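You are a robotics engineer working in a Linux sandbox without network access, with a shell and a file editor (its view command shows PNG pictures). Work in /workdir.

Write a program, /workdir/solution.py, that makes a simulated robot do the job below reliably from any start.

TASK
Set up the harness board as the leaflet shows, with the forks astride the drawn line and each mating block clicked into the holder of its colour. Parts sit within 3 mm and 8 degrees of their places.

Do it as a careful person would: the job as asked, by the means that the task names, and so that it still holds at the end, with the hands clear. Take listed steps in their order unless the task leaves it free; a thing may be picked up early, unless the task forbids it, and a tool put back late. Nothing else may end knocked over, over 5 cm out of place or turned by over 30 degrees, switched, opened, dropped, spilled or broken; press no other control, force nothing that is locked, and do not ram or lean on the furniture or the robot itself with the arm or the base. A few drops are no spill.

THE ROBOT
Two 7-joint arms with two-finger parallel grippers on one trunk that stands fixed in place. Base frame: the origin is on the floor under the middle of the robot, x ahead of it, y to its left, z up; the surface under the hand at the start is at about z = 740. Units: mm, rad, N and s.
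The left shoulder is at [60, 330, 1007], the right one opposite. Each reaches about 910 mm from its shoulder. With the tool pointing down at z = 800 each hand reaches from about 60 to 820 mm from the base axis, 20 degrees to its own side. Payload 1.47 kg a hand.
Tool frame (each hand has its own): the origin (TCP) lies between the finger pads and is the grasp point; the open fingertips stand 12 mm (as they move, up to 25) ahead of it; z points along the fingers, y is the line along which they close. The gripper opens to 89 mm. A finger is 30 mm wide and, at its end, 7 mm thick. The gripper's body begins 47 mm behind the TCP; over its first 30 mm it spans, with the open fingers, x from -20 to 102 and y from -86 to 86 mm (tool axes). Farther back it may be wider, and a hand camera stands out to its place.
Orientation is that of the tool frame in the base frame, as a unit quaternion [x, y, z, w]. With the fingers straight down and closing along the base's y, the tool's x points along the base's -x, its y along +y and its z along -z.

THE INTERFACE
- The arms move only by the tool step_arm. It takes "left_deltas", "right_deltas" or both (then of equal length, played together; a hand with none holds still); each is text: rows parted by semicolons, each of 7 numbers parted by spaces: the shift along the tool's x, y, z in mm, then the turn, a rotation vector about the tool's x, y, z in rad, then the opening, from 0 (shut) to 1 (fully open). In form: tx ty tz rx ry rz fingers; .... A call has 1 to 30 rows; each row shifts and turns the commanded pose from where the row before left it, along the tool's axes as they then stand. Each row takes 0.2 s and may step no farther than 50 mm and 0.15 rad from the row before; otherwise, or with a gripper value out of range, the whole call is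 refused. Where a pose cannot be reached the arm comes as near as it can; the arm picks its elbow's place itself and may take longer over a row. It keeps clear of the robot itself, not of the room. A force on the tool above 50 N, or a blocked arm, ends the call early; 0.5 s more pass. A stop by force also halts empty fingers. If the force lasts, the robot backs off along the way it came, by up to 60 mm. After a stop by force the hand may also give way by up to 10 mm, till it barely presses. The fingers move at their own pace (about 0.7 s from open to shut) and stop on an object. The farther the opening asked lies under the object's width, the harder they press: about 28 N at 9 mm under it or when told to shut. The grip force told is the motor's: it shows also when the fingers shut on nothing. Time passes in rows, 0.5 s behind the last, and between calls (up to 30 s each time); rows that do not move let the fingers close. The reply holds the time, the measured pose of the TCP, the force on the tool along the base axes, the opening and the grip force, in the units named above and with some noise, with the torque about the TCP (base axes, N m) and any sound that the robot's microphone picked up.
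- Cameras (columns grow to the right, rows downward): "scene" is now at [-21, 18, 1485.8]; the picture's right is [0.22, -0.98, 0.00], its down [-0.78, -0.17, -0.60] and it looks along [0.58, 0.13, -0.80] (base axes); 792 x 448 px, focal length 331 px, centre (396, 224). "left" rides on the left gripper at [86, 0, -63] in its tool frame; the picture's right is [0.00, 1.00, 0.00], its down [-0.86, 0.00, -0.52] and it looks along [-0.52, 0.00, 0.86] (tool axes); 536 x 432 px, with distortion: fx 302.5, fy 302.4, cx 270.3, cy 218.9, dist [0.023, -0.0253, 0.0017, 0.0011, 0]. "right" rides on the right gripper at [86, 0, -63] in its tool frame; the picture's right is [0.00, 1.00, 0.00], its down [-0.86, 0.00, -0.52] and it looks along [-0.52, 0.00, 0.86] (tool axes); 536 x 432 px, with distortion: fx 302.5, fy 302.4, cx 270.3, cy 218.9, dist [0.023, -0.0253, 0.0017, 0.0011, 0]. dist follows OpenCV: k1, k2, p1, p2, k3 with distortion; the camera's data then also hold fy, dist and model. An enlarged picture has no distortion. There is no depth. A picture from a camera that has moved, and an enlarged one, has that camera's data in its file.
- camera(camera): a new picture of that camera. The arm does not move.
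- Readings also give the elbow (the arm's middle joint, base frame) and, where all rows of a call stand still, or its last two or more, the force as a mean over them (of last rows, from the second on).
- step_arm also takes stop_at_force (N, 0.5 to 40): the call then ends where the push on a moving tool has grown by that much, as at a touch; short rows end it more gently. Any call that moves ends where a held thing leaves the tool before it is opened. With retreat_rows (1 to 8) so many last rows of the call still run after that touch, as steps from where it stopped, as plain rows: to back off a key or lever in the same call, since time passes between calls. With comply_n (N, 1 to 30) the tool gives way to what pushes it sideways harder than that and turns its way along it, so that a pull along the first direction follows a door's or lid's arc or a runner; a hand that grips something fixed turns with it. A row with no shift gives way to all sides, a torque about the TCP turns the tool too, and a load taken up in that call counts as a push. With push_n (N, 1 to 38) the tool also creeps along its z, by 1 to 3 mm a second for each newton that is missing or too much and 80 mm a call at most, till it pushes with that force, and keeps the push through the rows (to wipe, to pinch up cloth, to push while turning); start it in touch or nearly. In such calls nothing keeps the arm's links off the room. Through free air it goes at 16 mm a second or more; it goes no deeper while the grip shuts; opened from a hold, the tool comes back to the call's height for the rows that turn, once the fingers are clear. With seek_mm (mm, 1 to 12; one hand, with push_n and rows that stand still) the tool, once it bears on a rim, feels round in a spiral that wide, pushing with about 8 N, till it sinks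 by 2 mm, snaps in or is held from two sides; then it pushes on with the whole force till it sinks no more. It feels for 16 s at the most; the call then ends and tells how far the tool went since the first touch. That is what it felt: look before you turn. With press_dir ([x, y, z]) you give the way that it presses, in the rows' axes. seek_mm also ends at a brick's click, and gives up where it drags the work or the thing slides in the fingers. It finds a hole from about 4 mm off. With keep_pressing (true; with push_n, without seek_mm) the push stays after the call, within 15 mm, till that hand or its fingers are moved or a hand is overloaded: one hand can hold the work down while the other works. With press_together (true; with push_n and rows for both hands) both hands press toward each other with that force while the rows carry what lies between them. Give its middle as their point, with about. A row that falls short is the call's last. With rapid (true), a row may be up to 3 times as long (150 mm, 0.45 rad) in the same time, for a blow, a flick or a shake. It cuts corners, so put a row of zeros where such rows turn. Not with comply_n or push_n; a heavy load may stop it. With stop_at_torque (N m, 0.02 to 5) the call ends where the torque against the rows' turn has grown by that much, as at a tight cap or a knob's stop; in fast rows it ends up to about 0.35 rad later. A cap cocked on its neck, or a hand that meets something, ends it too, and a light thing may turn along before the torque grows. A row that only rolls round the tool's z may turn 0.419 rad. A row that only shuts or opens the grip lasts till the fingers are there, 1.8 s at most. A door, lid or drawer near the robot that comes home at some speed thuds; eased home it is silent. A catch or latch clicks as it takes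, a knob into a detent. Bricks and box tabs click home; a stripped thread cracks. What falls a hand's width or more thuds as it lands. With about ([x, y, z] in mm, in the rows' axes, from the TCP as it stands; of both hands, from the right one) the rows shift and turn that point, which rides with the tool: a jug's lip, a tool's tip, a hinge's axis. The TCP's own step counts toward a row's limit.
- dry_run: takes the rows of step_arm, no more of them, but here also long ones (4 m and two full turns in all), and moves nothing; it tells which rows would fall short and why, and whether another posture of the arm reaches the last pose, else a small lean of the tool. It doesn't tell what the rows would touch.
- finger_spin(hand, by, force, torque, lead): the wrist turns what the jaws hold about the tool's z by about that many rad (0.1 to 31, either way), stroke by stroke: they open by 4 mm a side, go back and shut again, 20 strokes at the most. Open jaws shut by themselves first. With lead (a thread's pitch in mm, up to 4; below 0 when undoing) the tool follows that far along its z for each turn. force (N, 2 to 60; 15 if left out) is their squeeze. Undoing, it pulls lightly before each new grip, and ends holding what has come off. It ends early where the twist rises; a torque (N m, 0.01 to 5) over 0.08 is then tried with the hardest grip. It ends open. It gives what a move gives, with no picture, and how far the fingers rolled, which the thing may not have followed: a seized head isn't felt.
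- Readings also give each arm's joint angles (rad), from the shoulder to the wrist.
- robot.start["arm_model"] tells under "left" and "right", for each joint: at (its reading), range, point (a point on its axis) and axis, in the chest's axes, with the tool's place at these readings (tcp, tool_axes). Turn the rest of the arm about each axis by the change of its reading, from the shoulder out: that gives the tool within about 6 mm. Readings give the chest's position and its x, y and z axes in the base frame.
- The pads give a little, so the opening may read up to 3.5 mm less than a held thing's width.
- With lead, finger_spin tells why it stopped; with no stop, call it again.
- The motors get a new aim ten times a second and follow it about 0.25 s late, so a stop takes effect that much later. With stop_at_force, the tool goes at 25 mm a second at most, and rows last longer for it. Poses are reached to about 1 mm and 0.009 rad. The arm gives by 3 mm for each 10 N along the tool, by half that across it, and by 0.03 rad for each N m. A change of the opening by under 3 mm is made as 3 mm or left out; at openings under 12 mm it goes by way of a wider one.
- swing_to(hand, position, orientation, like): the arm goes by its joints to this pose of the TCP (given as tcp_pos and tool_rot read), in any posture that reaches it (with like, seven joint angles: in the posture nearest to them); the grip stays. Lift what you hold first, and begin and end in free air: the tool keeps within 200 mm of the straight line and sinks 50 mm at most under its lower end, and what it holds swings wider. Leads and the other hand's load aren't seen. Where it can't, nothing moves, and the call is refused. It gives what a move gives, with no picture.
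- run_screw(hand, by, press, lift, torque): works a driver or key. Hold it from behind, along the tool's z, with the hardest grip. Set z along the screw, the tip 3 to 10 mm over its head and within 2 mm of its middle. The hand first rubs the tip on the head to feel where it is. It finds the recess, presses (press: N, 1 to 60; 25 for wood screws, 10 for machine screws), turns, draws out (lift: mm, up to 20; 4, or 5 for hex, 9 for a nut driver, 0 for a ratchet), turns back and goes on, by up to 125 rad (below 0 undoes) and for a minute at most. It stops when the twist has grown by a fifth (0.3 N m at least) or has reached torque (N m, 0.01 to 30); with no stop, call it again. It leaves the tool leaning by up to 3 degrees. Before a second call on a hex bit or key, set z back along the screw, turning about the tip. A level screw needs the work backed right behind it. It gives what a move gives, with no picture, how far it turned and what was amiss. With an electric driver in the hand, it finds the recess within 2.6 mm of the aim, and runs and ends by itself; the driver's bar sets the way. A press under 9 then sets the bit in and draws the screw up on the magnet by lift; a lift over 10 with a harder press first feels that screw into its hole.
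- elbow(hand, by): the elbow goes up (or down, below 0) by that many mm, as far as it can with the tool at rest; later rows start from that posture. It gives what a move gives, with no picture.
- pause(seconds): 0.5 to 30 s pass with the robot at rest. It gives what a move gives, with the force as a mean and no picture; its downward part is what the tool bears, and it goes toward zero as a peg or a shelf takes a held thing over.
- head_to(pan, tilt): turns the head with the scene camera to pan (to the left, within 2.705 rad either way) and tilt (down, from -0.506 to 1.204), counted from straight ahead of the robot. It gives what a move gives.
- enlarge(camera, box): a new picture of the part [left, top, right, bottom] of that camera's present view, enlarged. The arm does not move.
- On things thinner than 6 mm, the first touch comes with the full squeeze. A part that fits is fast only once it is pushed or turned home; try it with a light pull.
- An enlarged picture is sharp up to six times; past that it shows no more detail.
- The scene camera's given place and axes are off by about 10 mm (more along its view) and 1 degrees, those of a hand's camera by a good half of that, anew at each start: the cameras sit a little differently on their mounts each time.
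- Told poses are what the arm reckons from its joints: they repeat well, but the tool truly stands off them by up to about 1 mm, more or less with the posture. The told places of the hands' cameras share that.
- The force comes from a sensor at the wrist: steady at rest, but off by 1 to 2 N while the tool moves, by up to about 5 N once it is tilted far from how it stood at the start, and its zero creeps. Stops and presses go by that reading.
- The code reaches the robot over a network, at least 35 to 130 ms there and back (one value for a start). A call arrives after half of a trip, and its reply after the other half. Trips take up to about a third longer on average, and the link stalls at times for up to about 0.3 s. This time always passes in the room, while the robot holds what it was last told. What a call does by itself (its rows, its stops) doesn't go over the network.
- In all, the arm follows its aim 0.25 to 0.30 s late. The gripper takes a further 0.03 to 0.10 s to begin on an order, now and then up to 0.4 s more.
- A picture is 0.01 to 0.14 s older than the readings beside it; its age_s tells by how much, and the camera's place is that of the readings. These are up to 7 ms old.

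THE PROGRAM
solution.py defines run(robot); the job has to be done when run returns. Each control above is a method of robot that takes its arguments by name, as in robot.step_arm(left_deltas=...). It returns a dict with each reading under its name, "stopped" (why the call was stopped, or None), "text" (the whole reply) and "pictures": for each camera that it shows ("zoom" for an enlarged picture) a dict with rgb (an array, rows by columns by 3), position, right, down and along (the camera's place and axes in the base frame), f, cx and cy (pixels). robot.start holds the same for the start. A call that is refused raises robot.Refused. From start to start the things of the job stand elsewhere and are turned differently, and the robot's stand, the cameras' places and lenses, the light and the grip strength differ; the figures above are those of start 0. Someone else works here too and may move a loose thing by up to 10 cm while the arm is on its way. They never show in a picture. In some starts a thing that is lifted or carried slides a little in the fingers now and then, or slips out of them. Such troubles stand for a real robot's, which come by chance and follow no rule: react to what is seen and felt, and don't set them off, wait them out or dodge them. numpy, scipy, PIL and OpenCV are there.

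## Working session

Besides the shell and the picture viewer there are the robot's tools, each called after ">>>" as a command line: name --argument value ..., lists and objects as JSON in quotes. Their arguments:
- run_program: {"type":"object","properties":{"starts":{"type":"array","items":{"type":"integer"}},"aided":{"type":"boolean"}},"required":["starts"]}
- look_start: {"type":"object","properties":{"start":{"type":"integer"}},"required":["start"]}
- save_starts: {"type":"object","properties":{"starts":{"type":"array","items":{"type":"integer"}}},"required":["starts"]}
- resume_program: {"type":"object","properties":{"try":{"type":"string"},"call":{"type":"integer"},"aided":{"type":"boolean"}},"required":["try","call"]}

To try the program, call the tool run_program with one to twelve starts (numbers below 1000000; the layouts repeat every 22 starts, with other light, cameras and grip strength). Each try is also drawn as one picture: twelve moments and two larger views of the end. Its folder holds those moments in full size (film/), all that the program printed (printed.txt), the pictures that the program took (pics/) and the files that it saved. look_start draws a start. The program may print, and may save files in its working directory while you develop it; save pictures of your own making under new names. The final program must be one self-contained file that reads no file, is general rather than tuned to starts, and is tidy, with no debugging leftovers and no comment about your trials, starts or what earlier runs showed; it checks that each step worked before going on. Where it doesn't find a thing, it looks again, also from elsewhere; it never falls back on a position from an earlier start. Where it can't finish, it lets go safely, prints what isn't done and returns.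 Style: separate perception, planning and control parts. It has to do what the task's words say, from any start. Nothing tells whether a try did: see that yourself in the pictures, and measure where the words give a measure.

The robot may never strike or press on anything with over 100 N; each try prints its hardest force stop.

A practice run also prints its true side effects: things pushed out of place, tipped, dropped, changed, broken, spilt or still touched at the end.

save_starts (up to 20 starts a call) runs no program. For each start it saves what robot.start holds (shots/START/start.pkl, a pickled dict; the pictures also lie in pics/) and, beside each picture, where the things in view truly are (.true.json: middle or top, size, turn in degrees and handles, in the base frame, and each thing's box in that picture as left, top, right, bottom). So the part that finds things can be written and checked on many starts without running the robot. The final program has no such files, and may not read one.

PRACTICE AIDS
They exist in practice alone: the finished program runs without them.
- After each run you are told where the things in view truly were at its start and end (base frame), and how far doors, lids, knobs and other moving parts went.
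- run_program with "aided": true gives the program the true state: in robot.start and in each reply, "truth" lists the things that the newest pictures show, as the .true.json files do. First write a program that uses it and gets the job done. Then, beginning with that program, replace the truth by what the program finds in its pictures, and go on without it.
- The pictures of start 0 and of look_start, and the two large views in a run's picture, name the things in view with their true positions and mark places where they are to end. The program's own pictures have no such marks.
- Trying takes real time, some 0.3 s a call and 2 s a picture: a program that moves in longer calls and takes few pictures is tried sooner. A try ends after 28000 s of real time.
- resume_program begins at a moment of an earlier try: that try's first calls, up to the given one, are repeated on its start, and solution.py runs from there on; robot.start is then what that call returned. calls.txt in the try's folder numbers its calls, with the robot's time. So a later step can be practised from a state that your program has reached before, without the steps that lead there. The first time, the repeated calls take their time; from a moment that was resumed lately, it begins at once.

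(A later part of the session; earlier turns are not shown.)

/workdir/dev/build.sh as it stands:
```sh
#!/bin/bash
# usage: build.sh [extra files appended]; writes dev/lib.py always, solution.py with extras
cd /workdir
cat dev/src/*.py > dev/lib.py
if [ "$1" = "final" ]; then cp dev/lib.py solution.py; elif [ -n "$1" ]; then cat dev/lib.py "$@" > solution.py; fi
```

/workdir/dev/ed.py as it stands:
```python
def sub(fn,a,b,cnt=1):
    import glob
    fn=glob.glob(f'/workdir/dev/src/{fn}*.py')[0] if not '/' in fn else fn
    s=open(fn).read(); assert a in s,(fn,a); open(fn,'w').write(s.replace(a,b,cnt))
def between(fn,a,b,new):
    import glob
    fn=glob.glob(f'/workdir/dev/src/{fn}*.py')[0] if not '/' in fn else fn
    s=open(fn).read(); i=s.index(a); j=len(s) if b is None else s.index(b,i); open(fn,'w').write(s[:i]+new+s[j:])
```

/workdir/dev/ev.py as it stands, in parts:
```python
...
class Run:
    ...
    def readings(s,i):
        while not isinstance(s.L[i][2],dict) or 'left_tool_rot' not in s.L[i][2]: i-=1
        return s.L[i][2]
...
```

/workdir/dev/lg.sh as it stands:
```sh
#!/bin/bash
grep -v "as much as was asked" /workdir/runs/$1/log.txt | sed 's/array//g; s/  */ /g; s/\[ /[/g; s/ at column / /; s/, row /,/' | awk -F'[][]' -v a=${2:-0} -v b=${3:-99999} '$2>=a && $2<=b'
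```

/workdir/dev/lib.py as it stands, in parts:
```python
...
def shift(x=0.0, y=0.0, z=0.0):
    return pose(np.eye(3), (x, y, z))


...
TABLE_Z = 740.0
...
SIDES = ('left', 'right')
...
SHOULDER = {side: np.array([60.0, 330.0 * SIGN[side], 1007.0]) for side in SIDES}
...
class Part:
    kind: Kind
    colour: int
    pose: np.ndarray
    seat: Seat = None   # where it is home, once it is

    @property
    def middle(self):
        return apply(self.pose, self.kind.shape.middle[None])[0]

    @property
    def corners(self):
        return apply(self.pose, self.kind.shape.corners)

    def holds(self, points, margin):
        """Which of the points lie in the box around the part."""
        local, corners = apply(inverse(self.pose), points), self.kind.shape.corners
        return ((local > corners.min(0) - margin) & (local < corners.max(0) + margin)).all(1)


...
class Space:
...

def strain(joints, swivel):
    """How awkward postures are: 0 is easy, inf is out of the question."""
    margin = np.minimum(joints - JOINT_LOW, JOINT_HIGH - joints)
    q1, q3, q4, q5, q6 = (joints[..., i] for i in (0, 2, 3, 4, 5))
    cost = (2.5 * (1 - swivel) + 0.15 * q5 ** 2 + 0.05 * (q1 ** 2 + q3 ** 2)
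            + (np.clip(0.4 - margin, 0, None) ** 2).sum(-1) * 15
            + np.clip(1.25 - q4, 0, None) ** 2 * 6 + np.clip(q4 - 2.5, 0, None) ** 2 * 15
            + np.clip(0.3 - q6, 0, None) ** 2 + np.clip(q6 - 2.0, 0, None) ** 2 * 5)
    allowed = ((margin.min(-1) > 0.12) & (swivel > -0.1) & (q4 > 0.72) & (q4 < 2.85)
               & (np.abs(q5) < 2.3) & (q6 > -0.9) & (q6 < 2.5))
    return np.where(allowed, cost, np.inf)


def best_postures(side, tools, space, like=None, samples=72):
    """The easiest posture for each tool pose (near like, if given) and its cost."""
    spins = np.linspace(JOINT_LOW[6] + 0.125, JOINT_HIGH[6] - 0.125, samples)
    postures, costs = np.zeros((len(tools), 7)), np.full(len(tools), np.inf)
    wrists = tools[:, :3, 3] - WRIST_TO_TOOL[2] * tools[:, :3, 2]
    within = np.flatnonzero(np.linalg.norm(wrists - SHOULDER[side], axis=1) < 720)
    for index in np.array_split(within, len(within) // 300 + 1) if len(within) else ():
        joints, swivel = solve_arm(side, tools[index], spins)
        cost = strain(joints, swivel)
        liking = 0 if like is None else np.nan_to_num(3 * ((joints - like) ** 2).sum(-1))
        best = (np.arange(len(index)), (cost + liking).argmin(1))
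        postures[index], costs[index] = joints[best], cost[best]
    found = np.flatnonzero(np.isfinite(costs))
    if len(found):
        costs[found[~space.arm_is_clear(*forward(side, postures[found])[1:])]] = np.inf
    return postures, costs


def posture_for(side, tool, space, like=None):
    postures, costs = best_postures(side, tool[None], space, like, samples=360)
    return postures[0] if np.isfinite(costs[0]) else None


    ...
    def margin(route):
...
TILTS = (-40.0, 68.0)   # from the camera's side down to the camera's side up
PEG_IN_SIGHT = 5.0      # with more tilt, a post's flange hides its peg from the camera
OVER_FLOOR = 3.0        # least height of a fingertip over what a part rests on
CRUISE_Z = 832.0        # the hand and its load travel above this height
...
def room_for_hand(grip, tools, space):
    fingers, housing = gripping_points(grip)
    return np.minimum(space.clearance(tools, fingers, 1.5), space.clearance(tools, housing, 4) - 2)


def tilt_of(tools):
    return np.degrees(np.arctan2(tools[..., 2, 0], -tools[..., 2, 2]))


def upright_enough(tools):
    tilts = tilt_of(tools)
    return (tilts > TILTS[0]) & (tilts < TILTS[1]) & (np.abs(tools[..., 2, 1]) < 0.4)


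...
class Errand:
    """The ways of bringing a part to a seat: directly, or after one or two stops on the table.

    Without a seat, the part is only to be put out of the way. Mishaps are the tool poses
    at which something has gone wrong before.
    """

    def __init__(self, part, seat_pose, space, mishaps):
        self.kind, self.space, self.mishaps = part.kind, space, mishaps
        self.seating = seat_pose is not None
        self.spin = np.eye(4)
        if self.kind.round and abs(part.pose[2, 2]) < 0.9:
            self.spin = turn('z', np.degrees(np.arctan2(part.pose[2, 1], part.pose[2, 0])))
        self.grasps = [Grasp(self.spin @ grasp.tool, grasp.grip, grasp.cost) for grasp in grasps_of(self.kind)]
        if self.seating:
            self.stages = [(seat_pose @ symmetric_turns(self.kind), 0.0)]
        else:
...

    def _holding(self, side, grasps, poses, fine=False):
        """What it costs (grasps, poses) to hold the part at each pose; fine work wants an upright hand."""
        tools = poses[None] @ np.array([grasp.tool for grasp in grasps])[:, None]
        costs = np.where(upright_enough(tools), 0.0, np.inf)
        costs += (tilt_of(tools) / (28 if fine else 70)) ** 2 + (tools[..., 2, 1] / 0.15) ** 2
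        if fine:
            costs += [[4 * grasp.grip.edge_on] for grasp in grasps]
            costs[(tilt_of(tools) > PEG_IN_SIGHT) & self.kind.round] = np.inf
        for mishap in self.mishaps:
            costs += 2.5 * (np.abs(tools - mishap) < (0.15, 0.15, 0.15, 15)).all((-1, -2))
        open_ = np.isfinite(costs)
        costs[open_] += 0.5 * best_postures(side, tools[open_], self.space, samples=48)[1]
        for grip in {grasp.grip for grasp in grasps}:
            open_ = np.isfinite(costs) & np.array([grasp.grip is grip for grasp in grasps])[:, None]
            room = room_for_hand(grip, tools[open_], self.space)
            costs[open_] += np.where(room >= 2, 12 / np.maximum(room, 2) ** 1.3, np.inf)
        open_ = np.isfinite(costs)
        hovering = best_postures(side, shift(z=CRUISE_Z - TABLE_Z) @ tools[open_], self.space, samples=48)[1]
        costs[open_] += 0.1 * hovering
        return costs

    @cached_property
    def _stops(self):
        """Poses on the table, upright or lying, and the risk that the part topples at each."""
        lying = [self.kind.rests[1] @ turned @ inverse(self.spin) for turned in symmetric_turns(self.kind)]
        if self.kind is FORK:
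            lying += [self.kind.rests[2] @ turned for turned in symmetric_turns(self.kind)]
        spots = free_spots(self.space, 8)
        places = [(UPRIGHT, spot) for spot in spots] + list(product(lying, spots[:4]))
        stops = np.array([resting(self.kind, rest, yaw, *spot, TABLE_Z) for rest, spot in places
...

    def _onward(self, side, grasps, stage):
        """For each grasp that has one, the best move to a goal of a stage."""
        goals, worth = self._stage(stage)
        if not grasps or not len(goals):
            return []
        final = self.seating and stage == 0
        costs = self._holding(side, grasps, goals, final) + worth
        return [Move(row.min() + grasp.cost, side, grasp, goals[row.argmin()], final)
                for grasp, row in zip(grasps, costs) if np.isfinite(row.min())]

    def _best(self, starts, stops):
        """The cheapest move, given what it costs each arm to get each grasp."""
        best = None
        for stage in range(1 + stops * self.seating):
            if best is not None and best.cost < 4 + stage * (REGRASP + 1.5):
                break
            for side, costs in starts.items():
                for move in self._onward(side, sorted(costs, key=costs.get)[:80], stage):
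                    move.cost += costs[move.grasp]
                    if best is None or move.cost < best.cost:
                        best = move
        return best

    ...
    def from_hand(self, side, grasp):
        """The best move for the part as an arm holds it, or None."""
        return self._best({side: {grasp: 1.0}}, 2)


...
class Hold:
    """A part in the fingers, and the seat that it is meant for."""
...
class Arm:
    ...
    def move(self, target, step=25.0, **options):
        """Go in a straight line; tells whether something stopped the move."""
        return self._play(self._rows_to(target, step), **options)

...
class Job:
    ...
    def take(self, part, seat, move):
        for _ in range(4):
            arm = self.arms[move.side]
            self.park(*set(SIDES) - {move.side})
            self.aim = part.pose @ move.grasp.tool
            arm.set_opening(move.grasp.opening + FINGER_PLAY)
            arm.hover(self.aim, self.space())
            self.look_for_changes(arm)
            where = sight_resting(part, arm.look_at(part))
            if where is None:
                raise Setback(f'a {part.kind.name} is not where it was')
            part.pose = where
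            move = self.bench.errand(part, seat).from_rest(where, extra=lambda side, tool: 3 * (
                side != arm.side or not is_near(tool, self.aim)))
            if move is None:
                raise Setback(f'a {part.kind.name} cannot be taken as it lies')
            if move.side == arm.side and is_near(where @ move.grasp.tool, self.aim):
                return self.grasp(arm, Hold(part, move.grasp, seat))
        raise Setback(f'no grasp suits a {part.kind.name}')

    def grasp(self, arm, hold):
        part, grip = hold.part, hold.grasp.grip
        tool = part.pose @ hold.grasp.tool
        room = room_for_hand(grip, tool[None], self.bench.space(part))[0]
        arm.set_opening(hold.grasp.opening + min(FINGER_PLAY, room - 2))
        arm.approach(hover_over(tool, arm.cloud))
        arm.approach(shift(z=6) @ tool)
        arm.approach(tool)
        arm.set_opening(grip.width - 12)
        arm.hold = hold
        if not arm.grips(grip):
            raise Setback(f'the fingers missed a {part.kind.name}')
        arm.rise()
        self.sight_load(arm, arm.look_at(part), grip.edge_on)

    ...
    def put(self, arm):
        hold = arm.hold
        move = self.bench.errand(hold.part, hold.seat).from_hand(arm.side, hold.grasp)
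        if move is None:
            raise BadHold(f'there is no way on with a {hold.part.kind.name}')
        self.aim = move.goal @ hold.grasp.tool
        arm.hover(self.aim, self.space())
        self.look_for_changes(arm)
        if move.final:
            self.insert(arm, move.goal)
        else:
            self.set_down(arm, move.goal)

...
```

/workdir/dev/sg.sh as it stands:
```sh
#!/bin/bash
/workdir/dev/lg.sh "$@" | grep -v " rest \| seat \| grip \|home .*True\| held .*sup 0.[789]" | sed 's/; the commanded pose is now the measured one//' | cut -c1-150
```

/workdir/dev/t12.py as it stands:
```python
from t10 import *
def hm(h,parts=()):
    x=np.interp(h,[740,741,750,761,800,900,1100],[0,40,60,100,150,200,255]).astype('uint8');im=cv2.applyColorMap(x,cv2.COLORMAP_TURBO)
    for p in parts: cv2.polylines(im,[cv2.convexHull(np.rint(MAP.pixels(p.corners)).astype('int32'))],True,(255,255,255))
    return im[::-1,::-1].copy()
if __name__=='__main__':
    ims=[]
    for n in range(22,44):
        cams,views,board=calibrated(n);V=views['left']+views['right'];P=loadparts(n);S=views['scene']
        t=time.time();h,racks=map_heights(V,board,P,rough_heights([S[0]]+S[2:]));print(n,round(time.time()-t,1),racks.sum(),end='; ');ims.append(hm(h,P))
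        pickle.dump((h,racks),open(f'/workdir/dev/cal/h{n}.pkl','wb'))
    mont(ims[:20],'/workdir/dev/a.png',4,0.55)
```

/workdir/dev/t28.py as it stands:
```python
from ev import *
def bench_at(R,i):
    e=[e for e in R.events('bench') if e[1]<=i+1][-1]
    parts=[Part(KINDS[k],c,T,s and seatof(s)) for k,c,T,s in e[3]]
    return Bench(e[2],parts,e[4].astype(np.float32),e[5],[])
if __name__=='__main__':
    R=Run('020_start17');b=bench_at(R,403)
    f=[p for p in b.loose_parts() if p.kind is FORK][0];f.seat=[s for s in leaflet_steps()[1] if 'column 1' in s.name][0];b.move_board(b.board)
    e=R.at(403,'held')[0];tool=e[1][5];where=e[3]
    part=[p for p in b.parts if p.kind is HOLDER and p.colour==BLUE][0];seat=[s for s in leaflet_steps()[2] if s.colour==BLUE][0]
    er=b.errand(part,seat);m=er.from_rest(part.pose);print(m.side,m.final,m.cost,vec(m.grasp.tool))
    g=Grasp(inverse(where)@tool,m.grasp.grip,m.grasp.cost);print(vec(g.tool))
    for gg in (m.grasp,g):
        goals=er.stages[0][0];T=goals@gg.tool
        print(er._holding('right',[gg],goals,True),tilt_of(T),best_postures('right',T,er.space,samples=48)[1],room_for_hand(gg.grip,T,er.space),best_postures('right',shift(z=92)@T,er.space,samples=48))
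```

```bash
cd /workdir/dev; export OMP_NUM_THREADS=1 OPENBLAS_NUM_THREADS=1; python - <<'E'
from ed import *
sub('40','''def strain(joints, swivel):
    """How awkward postures are: 0 is easy, inf is out of the question."""''','''def strain(joints, swivel, leeway):
    """How awkward postures are: 0 is easy, inf is out of the question. Leeway widens the limits a little."""''')
sub('40','''    allowed = ((margin.min(-1) > 0.12) & (swivel > -0.1) & (q4 > 0.72) & (q4 < 2.85)
               & (np.abs(q5) < 2.3) & (q6 > -0.9) & (q6 < 2.5))
    return np.where(allowed, cost, np.inf)''','''    reserve = np.min([2 * (margin.min(-1) - 0.12), swivel + 0.1, q4 - 0.72, 2.85 - q4,
                      2.3 - np.abs(q5), q6 + 0.9, 2.5 - q6], axis=0)
    return np.where(reserve > -0.14 * leeway, cost + 10 * np.clip(-reserve, 0, None), np.inf)''')
sub('40','def best_postures(side, tools, space, like=None, samples=72):','def best_postures(side, tools, space, like=None, samples=48, leeway=False):')
sub('40','strain(joints, swivel)\n','strain(joints, swivel, leeway)\n')
sub('40','''    within = np.flatnonzero(np.linalg.norm(wrists - SHOULDER[side], axis=1) < 720)''','''    within = np.flatnonzero(np.linalg.norm(wrists - SHOULDER[side], axis=1) < 725)''')
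sub('40','like, samples=360)','like, samples=360, leeway=True)')
sub('44','''def upright_enough(tools):
    tilts = tilt_of(tools)
    return (tilts > TILTS[0]) & (tilts < TILTS[1]) & (np.abs(tools[..., 2, 1]) < 0.4)''','''def upright_enough(tools, leeway=False):
    tilts, extra = tilt_of(tools), TILT_LEEWAY * leeway
    return (tilts > TILTS[0] - extra) & (tilts < TILTS[1] + extra) & (np.abs(tools[..., 2, 1]) < 0.4)''')
sub('44','''PEG_IN_SIGHT = 5.0 ''','''TILT_LEEWAY = 6.0       # allowed beyond the limits once a part is in the hand
PEG_IN_SIGHT = 5.0 ''')
sub('44','''    Without a seat, the part is only to be put out of the way. Mishaps are the tool poses
    at which something has gone wrong before.
    """

    def __init__(self, part, seat_pose, space, mishaps):
        self.kind, self.space, self.mishaps = part.kind, space, mishaps''','''    Without a seat, the part is only to be put out of the way. Shunned are the tool poses
    that have been tried and didn't get a part seated.
    """

    def __init__(self, part, seat_pose, space, shunned):
        self.kind, self.space, self.shunned = part.kind, space, shunned''')
between('44','    def _holding','    @cached_property','''    def _holding(self, side, grasps, poses, fine=False, leeway=False):
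        """What it costs (grasps, poses) to hold the part at each pose; fine work wants an upright hand."""
        tools = poses[None] @ np.array([grasp.tool for grasp in grasps])[:, None]
        costs = np.where(upright_enough(tools, leeway), 0.0, np.inf)
        costs += (tilt_of(tools) / (28 if fine else 70)) ** 2 + (tools[..., 2, 1] / 0.15) ** 2
        if fine:
            costs += [[4 * grasp.grip.edge_on] for grasp in grasps]
            costs[(tilt_of(tools) > PEG_IN_SIGHT + TILT_LEEWAY * leeway) & self.kind.round] = np.inf
        for tool in self.shunned:
            costs += 2.5 * (np.abs(tools - tool) < (0.15, 0.15, 0.15, 15)).all((-1, -2))
        open_ = np.isfinite(costs)
        costs[open_] += 0.5 * best_postures(side, tools[open_], self.space, leeway=leeway)[1]
        for grip in {grasp.grip for grasp in grasps}:
            open_ = np.isfinite(costs) & np.array([grasp.grip is grip for grasp in grasps])[:, None]
            room = room_for_hand(grip, tools[open_], self.space)
            costs[open_] += np.where(room >= 2 - leeway, 12 / np.maximum(room, 2) ** 1.3, np.inf)
        open_ = np.isfinite(costs)
        hovers = shift(z=CRUISE_Z - TABLE_Z) @ tools[open_]
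        costs[open_] += 0.1 * best_postures(side, hovers, self.space, leeway=leeway)[1]
        return costs

''')
sub('44','''    def _onward(self, side, grasps, stage):''','''    def _onward(self, side, grasps, stage, leeway=False):''')
sub('44','goals, final) + worth','goals, final, leeway) + worth')
sub('44','def _best(self, starts, stops):','def _best(self, starts, stops, leeway=False):')
sub('44','[:80], stage):','[:80], stage, leeway):')
sub('44','{side: {grasp: 1.0}}, 2)','{side: {grasp: 1.0}}, 2, leeway=True)')
sub('48','mishaps','shunned',9)
sub('70','mishaps','shunned',9)
sub('70','''        self.aim = move.goal @ hold.grasp.tool
''','''        if not move.final and hold.seat is not None:
            self.shunned.append(hold.picked_at)
        self.aim = move.goal @ hold.grasp.tool
''')
sub('70','Hold(part, move.grasp, seat))','Hold(part, move.grasp, seat, where @ move.grasp.tool))')
sub('70','''        part, grip = hold.part, hold.grasp.grip
        tool = part.pose @ hold.grasp.tool
''','''        part, grip, tool = hold.part, hold.grasp.grip, hold.picked_at
''')
sub('60','''    seat: Seat
    setbacks''','''    seat: Seat
    picked_at: np.ndarray
    setbacks''')
E
./build.sh; sed -i 's/samples=48/leeway=True/g; s/\[gg\],goals,True/[gg],goals,True,True/' t28.py; python t28.py; python t12.py >/dev/null 2>&1; time python t13.py
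```

```text
right True 3.6096241185182367 [ -0.    14.88  43.69 113.01 113.01 -25.79]
[ -0.55  16.15  44.09 113.07 113.55 -25.1 ]
[[ inf 1.76]] [-25.71 -25.71] [ inf 1.12] [-2. 25.] (array([[0.  , 0.  , 0.  , 0.  , 0.  , 0.  , 0.  ],
       [0.15, 1.09, 0.32, 0.73, 0.16, 1.21, 1.81]]), array([ inf, 1.71]))
[[ inf 1.82]] [-25.12 -25.12] [ inf 1.24] [-2. 25.] (array([[0.  , 0.  , 0.  , 0.  , 0.  , 0.  , 0.  ],
       [0.16, 1.1 , 0.31, 0.7 , 0.16, 1.24, 1.81]]), array([ inf, 2.14]))
22 23s 17: pL-39>-39(5) hR26~26(5) bR-26~64(6) bR64>-26(7) bR64>-26(5)
23 26s 18: fL26>26(3) fR3~3(8) fL67>-26(4) hR26>26(3) bR51~-39(6) bR64>-26(4) bR51~-39(7)
24 12s 16: bR64>-26(6) bL64>-26(4) bR51~-39(6)
25 18s 19: hR-26~-26(8) hR64>-26(4) hR64~-26(6) bL-26~64(6) bR-39~51(6) bR-13~-13(8) bL64>-26(4)
26 14s 18: pL-26>-26(3) bR51~-39(6) bR-26~64(6) bR51~-39(6)
27 11s 16: hR-26~-26(5) hR26>26(3) bR64>-26(5) bL13~13(9) bR64>-26(4)
28 11s 18: pL-26>-26(3) fL-26>-26(2) fL-13>-13(7) hR-26>-26(4) bR51~-39(7) bL26~26(10) bL64>-26(4) bR26~26(8) bL64>-26(4)
29 14s 18: bR-26~64(6) bR51~-39(7) bL51~-39(7)
30 27s 20: pL0~0(8) pR64>-26(4) fR39>39(5) fL-1~-1(15) fR63>-13(6) bR51~-39(6) bR-13~-13(9) bL64>-26(4) bR-26~64(6)
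31 11s 17: bR64>-26(5) bL26~26(9) bL64>-26(4) bR-26~64(6)
32 11s 17: hR39>39(6) bR51~-39(6) bR64>-26(4) bR-26~64(6)
33 16s 18: fL-39>-39(6) bL51~-39(7) bR0~0(8) bR64>-26(4) bR51~-39(6)
34 14s 17: fL26>26(3) fL13>13(6) bR-26~64(6) bR0~0(8) bR64>-26(4) bL64>-26(5)
35 18s 19: fL10~10(9) fL67>-26(4) bR-0~0(10) bR64~-26(6) bL64>-26(6) bR-26~64(6)
36 16s 16: bR64>-26(6) bR64>-26(4) bR51~-39(6)
37 15s 18: bL13~13(8) bR64>-26(4) bR-26~64(6) bR26~26(9) bL64>-26(4)
38 9s 17: hR-39>-39(5) bR51~-39(6) bR51~-39(6) bL64>-26(5)
39 25s 19: pL-26>-26(3) pL-26>-26(3) pL13~13(14) pR64>-26(4) fL-26>-26(2) fL39>39(8) hR-26>-26(4) hR0~0(4) bL-26~64(7) bR64>-26(4) bR51~-39(6)
40 11s 18: pL-26>-26(3) pL-13~-13(12) pR64>-26(4) fL3~3(8) fL67>-26(4) hR26>26(5) bR64>-26(7) bR64>-26(4) bR51~-39(6)
41 9s 17: bR-26~64(6) bR-26~64(6) bR64>-26(5)
42 9s 17: bL51~-39(6) bR51~-39(6) bL64>-26(5)
43 15s 17: bR64>-26(4) bR-26~64(6) bL13~13(9) bL64>-26(4)
real	2m52.219s
user	5m34.680s
sys	0m1.271s
```

```bash
cd /workdir; dev/build.sh dev/rec.py; python -c "import ast;ast.parse(open('solution.py').read())"
```

```text
(no output)
```

>>> run_program --starts '[45,46,47,49,51,53,54,56]' --aided true

```text
start 45: the program ran to its end; ended at 1329 s after 789 calls; force stops 0; side effects: none; picture: runs/023_start45/film.png
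truly, at the start (base frame, mm): harness board middle [525.0, -101.0, 750.0], turned 1.0 degrees; wire fork middle [516.0, 62.0, 747.0], turned -26.0 degrees; wire fork middle [440.0, 174.0, 771.0], turned 97.0 degrees; wire fork middle [730.0, 58.0, 771.0], turned 175.0 degrees; wire fork middle [424.0, 79.0, 771.0], turned 15.0 degrees; wire fork middle [518.0, 305.0, 771.0], turned 85.0 degrees; corner post middle [275.0, 51.0, 770.0], turned 124.0 degrees; corner post middle [771.0, 187.0, 770.0], turned 145.0 degrees; corner post middle [641.0, 260.0, 770.0], turned 23.0 degrees; corner post middle [377.0, 38.0, 770.0], turned -117.0 degrees; green holder middle [799.0, -403.0, 755.0], turned 29.0 degrees; red holder middle [563.0, -506.0, 755.0], turned 141.0 degrees; blue holder middle [421.0, -276.0, 755.0], turned -65.0 degrees; green mating block middle [433.0, -356.0, 749.0], turned 0.0 degrees; red mating block middle [673.0, -358.0, 749.0], turned 175.0 degrees; blue mating block middle [548.0, -424.0, 749.0], turned 27.0 degrees
truly, at the end (base frame, mm): harness board middle [525.0, -101.0, 750.0], turned 1.0 degrees; wire fork middle [445.0, -103.0, 777.0], turned 91.0 degrees; wire fork middle [525.0, -101.0, 777.0], turned -89.0 degrees; wire fork middle [484.0, -62.0, 777.0], turned -179.0 degrees; wire fork middle [566.0, -140.0, 777.0], turned -178.0 degrees; wire fork middle [604.0, -59.0, 777.0], turned -88.0 degrees; corner post middle [483.0, -22.0, 776.0], turned 92.0 degrees; corner post middle [404.0, -24.0, 776.0], turned 1.0 degrees; corner post middle [566.0, -100.0, 776.0], turned 91.0 degrees; corner post middle [485.0, -102.0, 776.0], turned 90.0 degrees; green holder middle [588.0, -180.0, 761.0], turned -179.0 degrees; red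 holder middle [406.0, -124.0, 761.0], turned 92.0 degrees; blue holder middle [644.0, -38.0, 761.0], turned 91.0 degrees; green mating block middle [588.0, -180.0, 780.0], turned -179.0 degrees; red mating block middle [406.0, -124.0, 780.0], turned 92.0 degrees; blue mating block middle [644.0, -38.0, 780.0], turned -89.0 degrees
Setback: a fork has slipped.
Setback: a fork has slipped.
Setback: the fingers missed a fork.
The board is set up.
calls 790 real 1552 in robot 1348

start 46: the program ran to its end; ended at 799 s after 449 calls; force stops 0; side effects: none; picture: runs/023_start46/film.png
truly, at the start (base frame, mm): harness board middle [604.0, 75.0, 750.0], turned -92.0 degrees; wire fork middle [373.0, 393.0, 771.0], turned -3.0 degrees; wire fork middle [438.0, 100.0, 771.0], turned 101.0 degrees; wire fork middle [738.0, 332.0, 771.0], turned 167.0 degrees; wire fork middle [357.0, 214.0, 771.0], turned -30.0 degrees; wire fork middle [693.0, 269.0, 771.0], turned 61.0 degrees; corner post middle [636.0, 417.0, 770.0], turned 102.0 degrees; corner post middle [744.0, 229.0, 770.0], turned -25.0 degrees; corner post middle [448.0, 175.0, 770.0], turned 137.0 degrees; corner post middle [520.0, 455.0, 770.0], turned -120.0 degrees; green holder middle [765.0, -187.0, 758.0], turned -43.0 degrees; red holder middle [425.0, -48.0, 755.0], turned -114.0 degrees; blue holder middle [372.0, 59.0, 755.0], turned -18.0 degrees; green mating block middle [304.0, -56.0, 749.0], turned 129.0 degrees; red mating block middle [431.0, -122.0, 749.0], turned 39.0 degrees; blue mating block middle [690.0, -276.0, 749.0], turned -100.0 degrees
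truly, at the end (base frame, mm): harness board middle [604.0, 75.0, 750.0], turned -92.0 degrees; wire fork middle [606.0, 155.0, 777.0], turned -1.0 degrees; wire fork middle [641.0, -6.0, 777.0], turned 179.0 degrees; wire fork middle [563.0, 36.0, 777.0], turned -91.0 degrees; wire fork middle [604.0, 75.0, 777.0], turned -2.0 degrees; wire fork middle [645.0, 114.0, 777.0], turned -91.0 degrees; corner post middle [685.0, 113.0, 776.0], turned -91.0 degrees; corner post middle [605.0, 115.0, 776.0], turned -3.0 degrees; corner post middle [603.0, 35.0, 776.0], turned 91.0 degrees; corner post middle [687.0, 192.0, 776.0], turned -94.0 degrees; green holder middle [522.0, 17.0, 761.0], turned -92.0 degrees; red holder middle [588.0, 196.0, 761.0], turned 178.0 degrees; blue holder middle [660.0, -47.0, 761.0], turned 179.0 degrees; green mating block middle [522.0, 17.0, 780.0], turned 88.0 degrees; red mating block middle [588.0, 196.0, 780.0], turned -2.0 degrees; blue mating block middle [660.0, -47.0, 780.0], turned 179.0 degrees
The board is set up.
calls 450 real 1007 in robot 863

start 47: the program ran to its end; ended at 915 s after 509 calls; force stops 0; side effects: none; picture: runs/023_start47/film.png
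truly, at the start (base frame, mm): harness board middle [587.0, -60.0, 750.0], turned -90.0 degrees; wire fork middle [412.0, 32.0, 771.0], turned -5.0 degrees; wire fork middle [309.0, -55.0, 771.0], turned 127.0 degrees; wire fork middle [417.0, -76.0, 771.0], turned -176.0 degrees; wire fork middle [730.0, -98.0, 771.0], turned 103.0 degrees; wire fork middle [673.0, 283.0, 771.0], turned -89.0 degrees; corner post middle [354.0, 171.0, 770.0], turned -116.0 degrees; corner post middle [611.0, 246.0, 770.0], turned 40.0 degrees; corner post middle [513.0, 270.0, 770.0], turned -76.0 degrees; corner post middle [743.0, 54.0, 770.0], turned -158.0 degrees; green holder middle [784.0, -335.0, 755.0], turned -67.0 degrees; red holder middle [516.0, -385.0, 753.0], turned -176.0 degrees; blue holder middle [362.0, -360.0, 753.0], turned 128.0 degrees; green mating block middle [727.0, -168.0, 749.0], turned 28.0 degrees; red mating block middle [598.0, -408.0, 749.0], turned 33.0 degrees; blue mating block middle [401.0, -132.0, 749.0], turned -48.0 degrees
truly, at the end (base frame, mm): harness board middle [587.0, -60.0, 750.0], turned -90.0 degrees; wire fork middle [587.0, 20.0, 777.0], turned 0.0 degrees; wire fork middle [587.0, -60.0, 777.0], turned 0.0 degrees; wire fork middle [627.0, -140.0, 777.0], turned 180.0 degrees; wire fork middle [547.0, -99.0, 777.0], turned 90.0 degrees; wire fork middle [627.0, -20.0, 777.0], turned -90.0 degrees; corner post middle [667.0, -20.0, 776.0], turned 91.0 degrees; corner post middle [587.0, -20.0, 776.0], turned 3.0 degrees; corner post middle [667.0, 60.0, 776.0], turned 91.0 degrees; corner post middle [587.0, -100.0, 776.0], turned 89.0 degrees; green holder middle [507.0, -120.0, 761.0], turned -90.0 degrees; red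 holder middle [567.0, 60.0, 761.0], turned -180.0 degrees; blue holder middle [647.0, -179.0, 761.0], turned 0.0 degrees; green mating block middle [507.0, -120.0, 780.0], turned 90.0 degrees; red mating block middle [567.0, 60.0, 780.0], turned 0.0 degrees; blue mating block middle [647.0, -179.0, 780.0], turned -180.0 degrees
The board is set up.
calls 510 real 1156 in robot 982

start 49: the program ran to its end; ended at 1072 s after 662 calls; force stops 0; side effects: none; picture: runs/023_start49/film.png
truly, at the start (base frame, mm): harness board middle [579.0, 117.0, 750.0], turned -91.0 degrees; wire fork middle [499.0, 454.0, 771.0], turned 104.0 degrees; wire fork middle [379.0, 336.0, 771.0], turned 32.0 degrees; wire fork middle [741.0, 344.0, 771.0], turned 153.0 degrees; wire fork middle [435.0, 294.0, 771.0], turned -62.0 degrees; wire fork middle [372.0, 64.0, 771.0], turned -25.0 degrees; corner post middle [646.0, 425.0, 770.0], turned -62.0 degrees; corner post middle [424.0, 188.0, 770.0], turned 86.0 degrees; corner post middle [404.0, 439.0, 770.0], turned -34.0 degrees; corner post middle [724.0, 132.0, 770.0], turned -43.0 degrees; green holder middle [482.0, -336.0, 755.0], turned -94.0 degrees; red holder middle [692.0, -297.0, 755.0], turned -127.0 degrees; blue holder middle [799.0, -175.0, 755.0], turned -2.0 degrees; green mating block middle [720.0, 43.0, 749.0], turned -150.0 degrees; red mating block middle [304.0, 27.0, 749.0], turned -131.0 degrees; blue mating block middle [686.0, -224.0, 749.0], turned -43.0 degrees
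truly, at the end (base frame, mm): harness board middle [579.0, 117.0, 750.0], turned -91.0 degrees; wire fork middle [620.0, 156.0, 777.0], turned 89.0 degrees; wire fork middle [581.0, 197.0, 777.0], turned 179.0 degrees; wire fork middle [538.0, 78.0, 777.0], turned -91.0 degrees; wire fork middle [579.0, 117.0, 777.0], turned -1.0 degrees; wire fork middle [617.0, 36.0, 777.0], turned -1.0 degrees; corner post middle [660.0, 155.0, 776.0], turned 176.0 degrees; corner post middle [662.0, 235.0, 776.0], turned -91.0 degrees; corner post middle [578.0, 77.0, 776.0], turned 178.0 degrees; corner post middle [580.0, 157.0, 776.0], turned 89.0 degrees; green holder middle [498.0, 59.0, 761.0], turned -91.0 degrees; red holder middle [562.0, 237.0, 761.0], turned -1.0 degrees; blue holder middle [637.0, -5.0, 761.0], turned -1.0 degrees; green mating block middle [498.0, 59.0, 780.0], turned 89.0 degrees; red mating block middle [562.0, 237.0, 780.0], turned 179.0 degrees; blue mating block middle [637.0, -5.0, 780.0], turned 179.0 degrees
Setback: the left arm was stopped on its way.
Setback: the right arm cannot get there (it found no way there; nothing moved).
Setback: the fingers missed a block.
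The board is set up.
calls 663 real 1269 in robot 1103

start 51: the program ran to its end; ended at 1232 s after 706 calls; force stops 0; side effects: none; picture: runs/023_start51/film.png
truly, at the start (base frame, mm): harness board middle [509.0, 74.0, 750.0], turned 1.0 degrees; wire fork middle [517.0, 231.0, 771.0], turned 14.0 degrees; wire fork middle [404.0, 343.0, 771.0], turned -159.0 degrees; wire fork middle [578.0, 448.0, 771.0], turned -105.0 degrees; wire fork middle [621.0, 407.0, 771.0], turned 138.0 degrees; wire fork middle [688.0, 214.0, 771.0], turned -43.0 degrees; corner post middle [744.0, 79.0, 770.0], turned 136.0 degrees; corner post middle [392.0, 240.0, 770.0], turned 111.0 degrees; corner post middle [378.0, 295.0, 770.0], turned 141.0 degrees; corner post middle [743.0, 194.0, 770.0], turned -165.0 degrees; green holder middle [411.0, -81.0, 755.0], turned 5.0 degrees; red holder middle [539.0, -345.0, 755.0], turned -46.0 degrees; blue holder middle [640.0, -220.0, 755.0], turned 27.0 degrees; green mating block middle [607.0, -300.0, 749.0], turned -59.0 degrees; red mating block middle [744.0, 21.0, 749.0], turned -135.0 degrees; blue mating block middle [319.0, -29.0, 749.0], turned 54.0 degrees
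truly, at the end (base frame, mm): harness board middle [509.0, 74.0, 750.0], turned 1.0 degrees; wire fork middle [588.0, 116.0, 777.0], turned -89.0 degrees; wire fork middle [429.0, 72.0, 777.0], turned 92.0 degrees; wire fork middle [509.0, 74.0, 777.0], turned -89.0 degrees; wire fork middle [468.0, 113.0, 777.0], turned -179.0 degrees; wire fork middle [550.0, 35.0, 777.0], turned 2.0 degrees; corner post middle [469.0, 73.0, 776.0], turned -90.0 degrees; corner post middle [549.0, 75.0, 776.0], turned 2.0 degrees; corner post middle [387.0, 152.0, 776.0], turned -89.0 degrees; corner post middle [467.0, 154.0, 776.0], turned 92.0 degrees; green holder middle [571.0, -4.0, 761.0], turned 1.0 degrees; red holder middle [390.0, 52.0, 761.0], turned -89.0 degrees; blue holder middle [628.0, 138.0, 761.0], turned -89.0 degrees; green mating block middle [571.0, -4.0, 780.0], turned -179.0 degrees; red mating block middle [390.0, 52.0, 780.0], turned 91.0 degrees; blue mating block middle [628.0, 138.0, 780.0], turned -89.0 degrees
Setback: the fingers missed a holder.
The board is set up.
calls 707 real 1493 in robot 1297

start 53: the program ran to its end; ended at 931 s after 560 calls; force stops 0; side effects: none; picture: runs/023_start53/film.png
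truly, at the start (base frame, mm): harness board middle [593.0, 7.0, 750.0], turned -89.0 degrees; wire fork middle [408.0, 145.0, 771.0], turned 159.0 degrees; wire fork middle [659.0, 344.0, 771.0], turned -74.0 degrees; wire fork middle [357.0, 113.0, 771.0], turned 150.0 degrees; wire fork middle [411.0, 24.0, 771.0], turned -63.0 degrees; wire fork middle [559.0, 327.0, 771.0], turned 48.0 degrees; corner post middle [439.0, -79.0, 770.0], turned 100.0 degrees; corner post middle [790.0, 242.0, 770.0], turned -89.0 degrees; corner post middle [714.0, 325.0, 770.0], turned -96.0 degrees; corner post middle [734.0, 91.0, 770.0], turned 10.0 degrees; green holder middle [411.0, -198.0, 755.0], turned 167.0 degrees; red holder middle [544.0, -354.0, 755.0], turned 102.0 degrees; blue holder middle [617.0, -369.0, 755.0], turned -9.0 degrees; green mating block middle [770.0, -340.0, 749.0], turned -125.0 degrees; red mating block middle [734.0, 6.0, 749.0], turned 80.0 degrees; blue mating block middle [446.0, -134.0, 749.0], turned -114.0 degrees
truly, at the end (base frame, mm): harness board middle [594.0, 7.0, 750.0], turned -89.0 degrees; wire fork middle [592.0, 87.0, 777.0], turned 1.0 degrees; wire fork middle [594.0, 7.0, 777.0], turned 1.0 degrees; wire fork middle [554.0, -34.0, 777.0], turned 91.0 degrees; wire fork middle [636.0, -72.0, 777.0], turned -178.0 degrees; wire fork middle [632.0, 48.0, 777.0], turned -88.0 degrees; corner post middle [673.0, 49.0, 776.0], turned -179.0 degrees; corner post middle [593.0, 47.0, 776.0], turned -180.0 degrees; corner post middle [671.0, 129.0, 776.0], turned 1.0 degrees; corner post middle [595.0, -33.0, 776.0], turned -90.0 degrees; green holder middle [515.0, -55.0, 761.0], turned -89.0 degrees; red holder middle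 [571.0, 127.0, 761.0], turned -179.0 degrees; blue holder middle [657.0, -112.0, 761.0], turned -178.0 degrees; green mating block middle [515.0, -55.0, 780.0], turned -89.0 degrees; red mating block middle [571.0, 127.0, 780.0], turned 0.0 degrees; blue mating block middle [657.0, -112.0, 780.0], turned -178.0 degrees
Setback: the fingers missed a block.
The board is set up.
calls 561 real 1186 in robot 1034

start 54: the program ran to its end; ended at 799 s after 462 calls; force stops 0; side effects: none; picture: runs/023_start54/film.png
truly, at the start (base frame, mm): harness board middle [637.0, 40.0, 750.0], turned -90.0 degrees; wire fork middle [766.0, 352.0, 771.0], turned 79.0 degrees; wire fork middle [482.0, 277.0, 771.0], turned 164.0 degrees; wire fork middle [475.0, 123.0, 771.0], turned 16.0 degrees; wire fork middle [662.0, 375.0, 771.0], turned -154.0 degrees; wire fork middle [390.0, 344.0, 771.0], turned 109.0 degrees; corner post middle [577.0, 359.0, 770.0], turned 111.0 degrees; corner post middle [771.0, 189.0, 770.0], turned -50.0 degrees; corner post middle [779.0, 98.0, 770.0], turned -103.0 degrees; corner post middle [720.0, 403.0, 770.0], turned 27.0 degrees; green holder middle [778.0, -186.0, 755.0], turned 128.0 degrees; red holder middle [432.0, -189.0, 755.0], turned 72.0 degrees; blue holder middle [516.0, -347.0, 755.0], turned -100.0 degrees; green mating block middle [505.0, -275.0, 749.0], turned 18.0 degrees; red mating block middle [692.0, -281.0, 749.0], turned 30.0 degrees; blue mating block middle [588.0, -305.0, 749.0], turned -177.0 degrees
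truly, at the end (base frame, mm): harness board middle [637.0, 40.0, 750.0], turned -90.0 degrees; wire fork middle [637.0, 120.0, 777.0], turned -180.0 degrees; wire fork middle [637.0, 40.0, 777.0], turned -180.0 degrees; wire fork middle [677.0, -39.0, 777.0], turned -180.0 degrees; wire fork middle [677.0, 80.0, 777.0], turned -90.0 degrees; wire fork middle [597.0, 0.0, 777.0], turned -90.0 degrees; corner post middle [717.0, 80.0, 776.0], turned -90.0 degrees; corner post middle [637.0, 0.0, 776.0], turned 178.0 degrees; corner post middle [637.0, 80.0, 776.0], turned 179.0 degrees; corner post middle [717.0, 160.0, 776.0], turned -1.0 degrees; green holder middle [557.0, -19.0, 761.0], turned 90.0 degrees; red holder middle [617.0, 160.0, 761.0], turned 0.0 degrees; blue holder middle [697.0, -80.0, 761.0], turned -180.0 degrees; green mating block middle [557.0, -19.0, 780.0], turned 90.0 degrees; red mating block middle [617.0, 160.0, 780.0], turned 0.0 degrees; blue mating block middle [697.0, -80.0, 780.0], turned -179.0 degrees
The board is set up.
calls 463 real 991 in robot 853

start 56: the program ran to its end; ended at 3167 s after 1973 calls; force stops 0; side effects: none; picture: runs/023_start56/film.png
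truly, at the start (base frame, mm): harness board middle [637.0, 40.0, 750.0], turned -90.0 degrees; wire fork middle [787.0, 380.0, 771.0], turned -166.0 degrees; wire fork middle [786.0, 336.0, 771.0], turned -33.0 degrees; wire fork middle [553.0, 376.0, 771.0], turned -118.0 degrees; wire fork middle [487.0, 121.0, 771.0], turned 146.0 degrees; wire fork middle [775.0, 171.0, 771.0], turned -174.0 degrees; corner post middle [773.0, 260.0, 770.0], turned 167.0 degrees; corner post middle [416.0, 307.0, 770.0], turned 159.0 degrees; corner post middle [612.0, 366.0, 770.0], turned 68.0 degrees; corner post middle [748.0, 217.0, 770.0], turned -75.0 degrees; green holder middle [557.0, -330.0, 755.0], turned 94.0 degrees; red holder middle [665.0, -188.0, 761.0], turned -83.0 degrees; blue holder middle [388.0, -127.0, 755.0], turned -178.0 degrees; green mating block middle [716.0, -343.0, 749.0], turned 108.0 degrees; red mating block middle [483.0, -188.0, 749.0], turned -112.0 degrees; blue mating block middle [662.0, -297.0, 749.0], turned 149.0 degrees
truly, at the end (base frame, mm): harness board middle [637.0, 40.0, 750.0], turned -90.0 degrees; wire fork middle [637.0, 121.0, 777.0], turned -180.0 degrees; wire fork middle [637.0, 40.0, 777.0], turned 0.0 degrees; wire fork middle [677.0, 80.0, 777.0], turned 90.0 degrees; wire fork middle [677.0, -40.0, 777.0], turned -180.0 degrees; wire fork middle [597.0, 0.0, 777.0], turned -90.0 degrees; corner post middle [637.0, 0.0, 776.0], turned -180.0 degrees; corner post middle [717.0, 80.0, 776.0], turned -89.0 degrees; corner post middle [717.0, 160.0, 776.0], turned -88.0 degrees; corner post middle [637.0, 80.0, 776.0], turned 180.0 degrees; green holder middle [557.0, -20.0, 761.0], turned -90.0 degrees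; red holder middle [625.0, 148.0, 775.0], turned 5.0 degrees; blue holder middle [697.0, -80.0, 761.0], turned 0.0 degrees; green mating block middle [557.0, -20.0, 780.0], turned 90.0 degrees; red mating block middle [475.0, 146.0, 749.0], turned -135.0 degrees; blue mating block middle [697.0, -80.0, 780.0], turned 0.0 degrees
Setback: the left arm was stopped on its way.
Setback: the red block at column 0, row 2.5 does not go in.
Setback: the place of the red block at column 0, row 2.5 is not in sight.
Setback: the red block at column 0, row 2.5 does not go in.
Setback: the place of the red block at column 0, row 2.5 is not in sight.
Setback: the place of the red block at column 0, row 2.5 is not in sight.
Setback: the place of the red block at column 0, row 2.5 is not in sight.
Setback: the red block at column 0, row 2.5 does not go in.
Setback: the left hand met something.
Setback: the place of the red block at column 0, row 2.5 is not in sight.
Setback: the place of the red block at column 0, row 2.5 is not in sight.
Setback: the place of the red block at column 0, row 2.5 is not in sight.
Setback: the place of the red block at column 0, row 2.5 is not in sight.
Setback: the left arm was stopped on its way.
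Setback: the right hand was stopped as it rose.
Setback: the place of the red block at column 0, row 2.5 is not in sight.
Setback: the place of the red block at column 0, row 2.5 is not in sight.
Setback: the place of the red block at column 0, row 2.5 is not in sight.
Setback: the place of the red block at column 0, row 2.5 is not in sight.
Setback: the place of the red block at column 0, row 2.5 is not in sight.
Setback: the left arm was stopped on its way.
Not done: red block at column 0, row 2.5.
calls 1974 real 4032 in robot 3739
```

```bash
cd /workdir; cat > dev/tr.py <<'E'
from ev import *
# usage: tr.py RUN name from to : changes in truth of things whose name matches
R=Run(sys.argv[1]);a,b=int(sys.argv[3]),int(sys.argv[4]);last=None
for i in range(a,min(b+1,len(R.L))):
    n,kw,r=R.L[i]
    if not isinstance(r,dict): continue
    t=[(tuple(x['centre']),x['yaw'],x['tilt']) for x in r.get('truth',[]) if sys.argv[2] in x['name']]
    if len(sys.argv)>5:
        p=np.array([float(v) for v in sys.argv[5].split(',')]);t=[x for x in t if np.linalg.norm(np.array(x[0][:2])-p)<110]
    if t and t!=last:
        rd=R.readings(i);s=min(SIDES,key=lambda s:np.linalg.norm(np.array(rd[f'{s}_tcp_pos'])-t[0][0]))
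        print(i,n[:6],[x for x in t if last is None or x not in last],s[0],rd[f'{s}_tcp_pos'],rd[f'{s}_width'],rd[f'{s}_wrist_force']);last=t
E
dev/sg.sh 023_start56 0 900 | grep -v "PUSH.*short -\?[0-2]\.\|feel 3" | head -70
```

```text
[62] SURVEY [637.4 40. 760. 0. 0. -89.9] 15 parts, 15 loose
[62] PLAN post [415.7 306.9 770.7] post 2,0 left w 20 tilt -13>-13 final cost 1.5
[84] PLAN post [612.1 365.1 770.7] post 0,0 left w 20 tilt 0>0 final cost 1.5
[104] PLAN post [773.2 260. 770.7] post 4,2 left w 20 tilt -13>-13 final cost 1.8
[124] PLAN post [747.7 216.7 770.7] post 2,2 left w 20 tilt -13>-13 final cost 1.7
[137] reply stopped (left hand): the held thing left the tool; the commanded pose is now the measured []
[137] SETBACK the left arm was stopped on its way
[194] SURVEY [637.6 39.8 760. -0. -0. -90. ] 15 parts, 12 loose
[194] PLAN post [616.5 161.5 769.9] post 2,2 left w 20 tilt 64>-26 final cost 3.7
[216] PLAN fork [487.9 120.4 771. ] fork 5,1 right w 26 tilt 0>0 final cost 0.9
[240] PLAN fork [554. 374.8 770.9] fork 2,1 left w 26 tilt -0>-0 final cost 0.9
[264] PLAN fork [787.8 336.3 770.8] fork 3,2 left w 26 tilt -13>-13 final cost 2.5
[279] held fork (([638.5, 39.7, 799.2]), ([-0.1, -0.1, -1.2, -0.9, 0.1, 0.2])) sup 0.69 
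[284] PLAN fork [775.7 171.1 770.9] fork 4,3 left w 26 tilt 26>26 final cost 2.9
[306] PLAN fork [787.3 380.4 770.9] fork 1,2 left w 12 tilt 13>13 final cost 6.0
[327] PLAN holder [388.9 -126.3 755. ] blue holder 6,0.5 right w 56 tilt 0>0 final cost 1.0
[341] held holder (([388.9, -126.6, 846.4]), ([-0. , -1.2, -1. , -1.1, 0.1, 0.2])) sup 1.00 
[346] held holder (([697.2, -79.8, 784.5]), ([0.2, -0.1, 0.1, 0.3, 0. , 0. ])) sup 1.00 
[351] PLAN holder [557.4 -330.8 755. ] green holder 4.5,4 right w 56 tilt 0>0 final cost 0.9
[366] held holder (([558.4, -20.3, 783.5]), ([0. , 1.3, -0.9, 1.1, -0.1, -0.1])) sup 1.00 
[371] PLAN holder [665.3 -188.7 775. ] red holder 0,2.5 left w 56 tilt 64>-26 [427.5 12.9 752.9] cost 9.4
[388] held holder (([665.2, -185.3, 847. ]), ([0.3, -0.2, -0.3, -0.6, -0.1, 0.3])) sup 0.53 
[393] held holder (([419.3, -0.7, 844.5]), ([-0.2, 0.3, 0.7, 0.6, 0.1, -0.1])) sup 0.50 
[398] PLAN holder [420. 0. 752.9] red holder 0,2.5 left w 56 tilt 64>-26 final cost 3.6
[411] held holder (([420.9, 0.7, 843.5]), ([-0.1, 1. , -0.1, -0. , 0.3, 0. ])) sup 0.53 
[416] held holder (([618.2, 160.5, 785.6]), ([-0.4, -0.8, 0.4, -0.1, -0. , 0.1])) sup 0.55 
[421] PLAN block [662.1 -297.5 748.8] blue block 6,0.5 right w 28 tilt -26>64 [420. -450. 740.] cost 6.3
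[439] held block (([419.9, -450.5, 846.9]), ([-0. , 0. , 0. , 0.3, 0. , 0. ])) sup 1.00 
[444] PLAN block [420. -450. 755.] blue block 6,0.5 right w 28 tilt 0>0 final cost 1.0
[465] PLAN block [716.8 -343.5 748.8] green block 4.5,4 right w 28 tilt 0>0 [427.5 -12.9 748.9] cost 8.4
[485] PLAN block [420. 0. 748.9] green block 4.5,4 right w 28 tilt 64>-26 final cost 4.8
[507] PLAN block [483.6 -189.1 748.9] red block 0,2.5 left w 28 tilt 64>-26 final cost 4.6
[532] PUSH block w 28 tilt -26 short 12.0 False
[536] PUSH block w 28 tilt -26 short 11.6 False
[540] PUSH block w 28 tilt -25 short 10.9 False
[544] PUSH block w 28 tilt -25 short 11.0 False
[548] PUSH block w 28 tilt -26 short 11.4 False
[552] PUSH block w 28 tilt -26 short 10.7 False
[556] PUSH block w 28 tilt -26 short 11.1 False
[560] PUSH block w 28 tilt -26 short 11.3 False
[560] SETBACK the red block 0,2.5 does not go in
[625] SURVEY [637.4 40.2 760. 0. 0. -89.9] 15 parts, 1 loose
[625] PLAN block [424.1 357.9 755. ] red block 0,2.5 left w 28 tilt 0>0 final cost 1.0
[643] PUSH block w 28 tilt -0 short 11.2 False
[647] PUSH block w 28 tilt -1 short 10.8 False
[651] PUSH block w 28 tilt -0 short 11.2 False
[655] PUSH block w 28 tilt -0 short 10.9 False
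[659] PUSH block w 28 tilt -0 short 11.1 False
[661] SETBACK the place of the red block 0,2.5 is not in sight
[722] SURVEY [637.5 40.3 760. 0. 0. -89.9] 15 parts, 1 loose
[729] PUSH block w 28 tilt -0 short 11.0 False
[733] PUSH block w 28 tilt -1 short 11.3 False
[737] PUSH block w 28 tilt -0 short 10.9 False
[741] PUSH block w 28 tilt -0 short 9.9 False
[745] PUSH block w 28 tilt -0 short 11.9 False
[749] PUSH block w 28 tilt -0 short 11.2 False
[753] PUSH block w 28 tilt -0 short 11.4 False
[757] PUSH block w 28 tilt -1 short 12.3 False
[757] SETBACK the red block 0,2.5 does not go in
[826] SURVEY [637.4 40.2 760. 0. 0. -89.9] 15 parts, 1 loose
[826] PLAN block [420. 118.9 755. ] red block 0,2.5 left w 18 tilt -0>-0 final cost 1.1
[844] PUSH block w 18 tilt -1 short 11.6 False
[848] PUSH block w 18 tilt -1 short 11.1 False
[852] PUSH block w 18 tilt -1 short 10.1 False
[856] PUSH block w 18 tilt -1 short 11.0 False
[860] PUSH block w 18 tilt -0 short 12.1 False
[864] PUSH block w 18 tilt -1 short 11.8 False
[868] PUSH block w 18 tilt -1 short 9.7 False
[870] SETBACK the place of the red block 0,2.5 is not in sight
```

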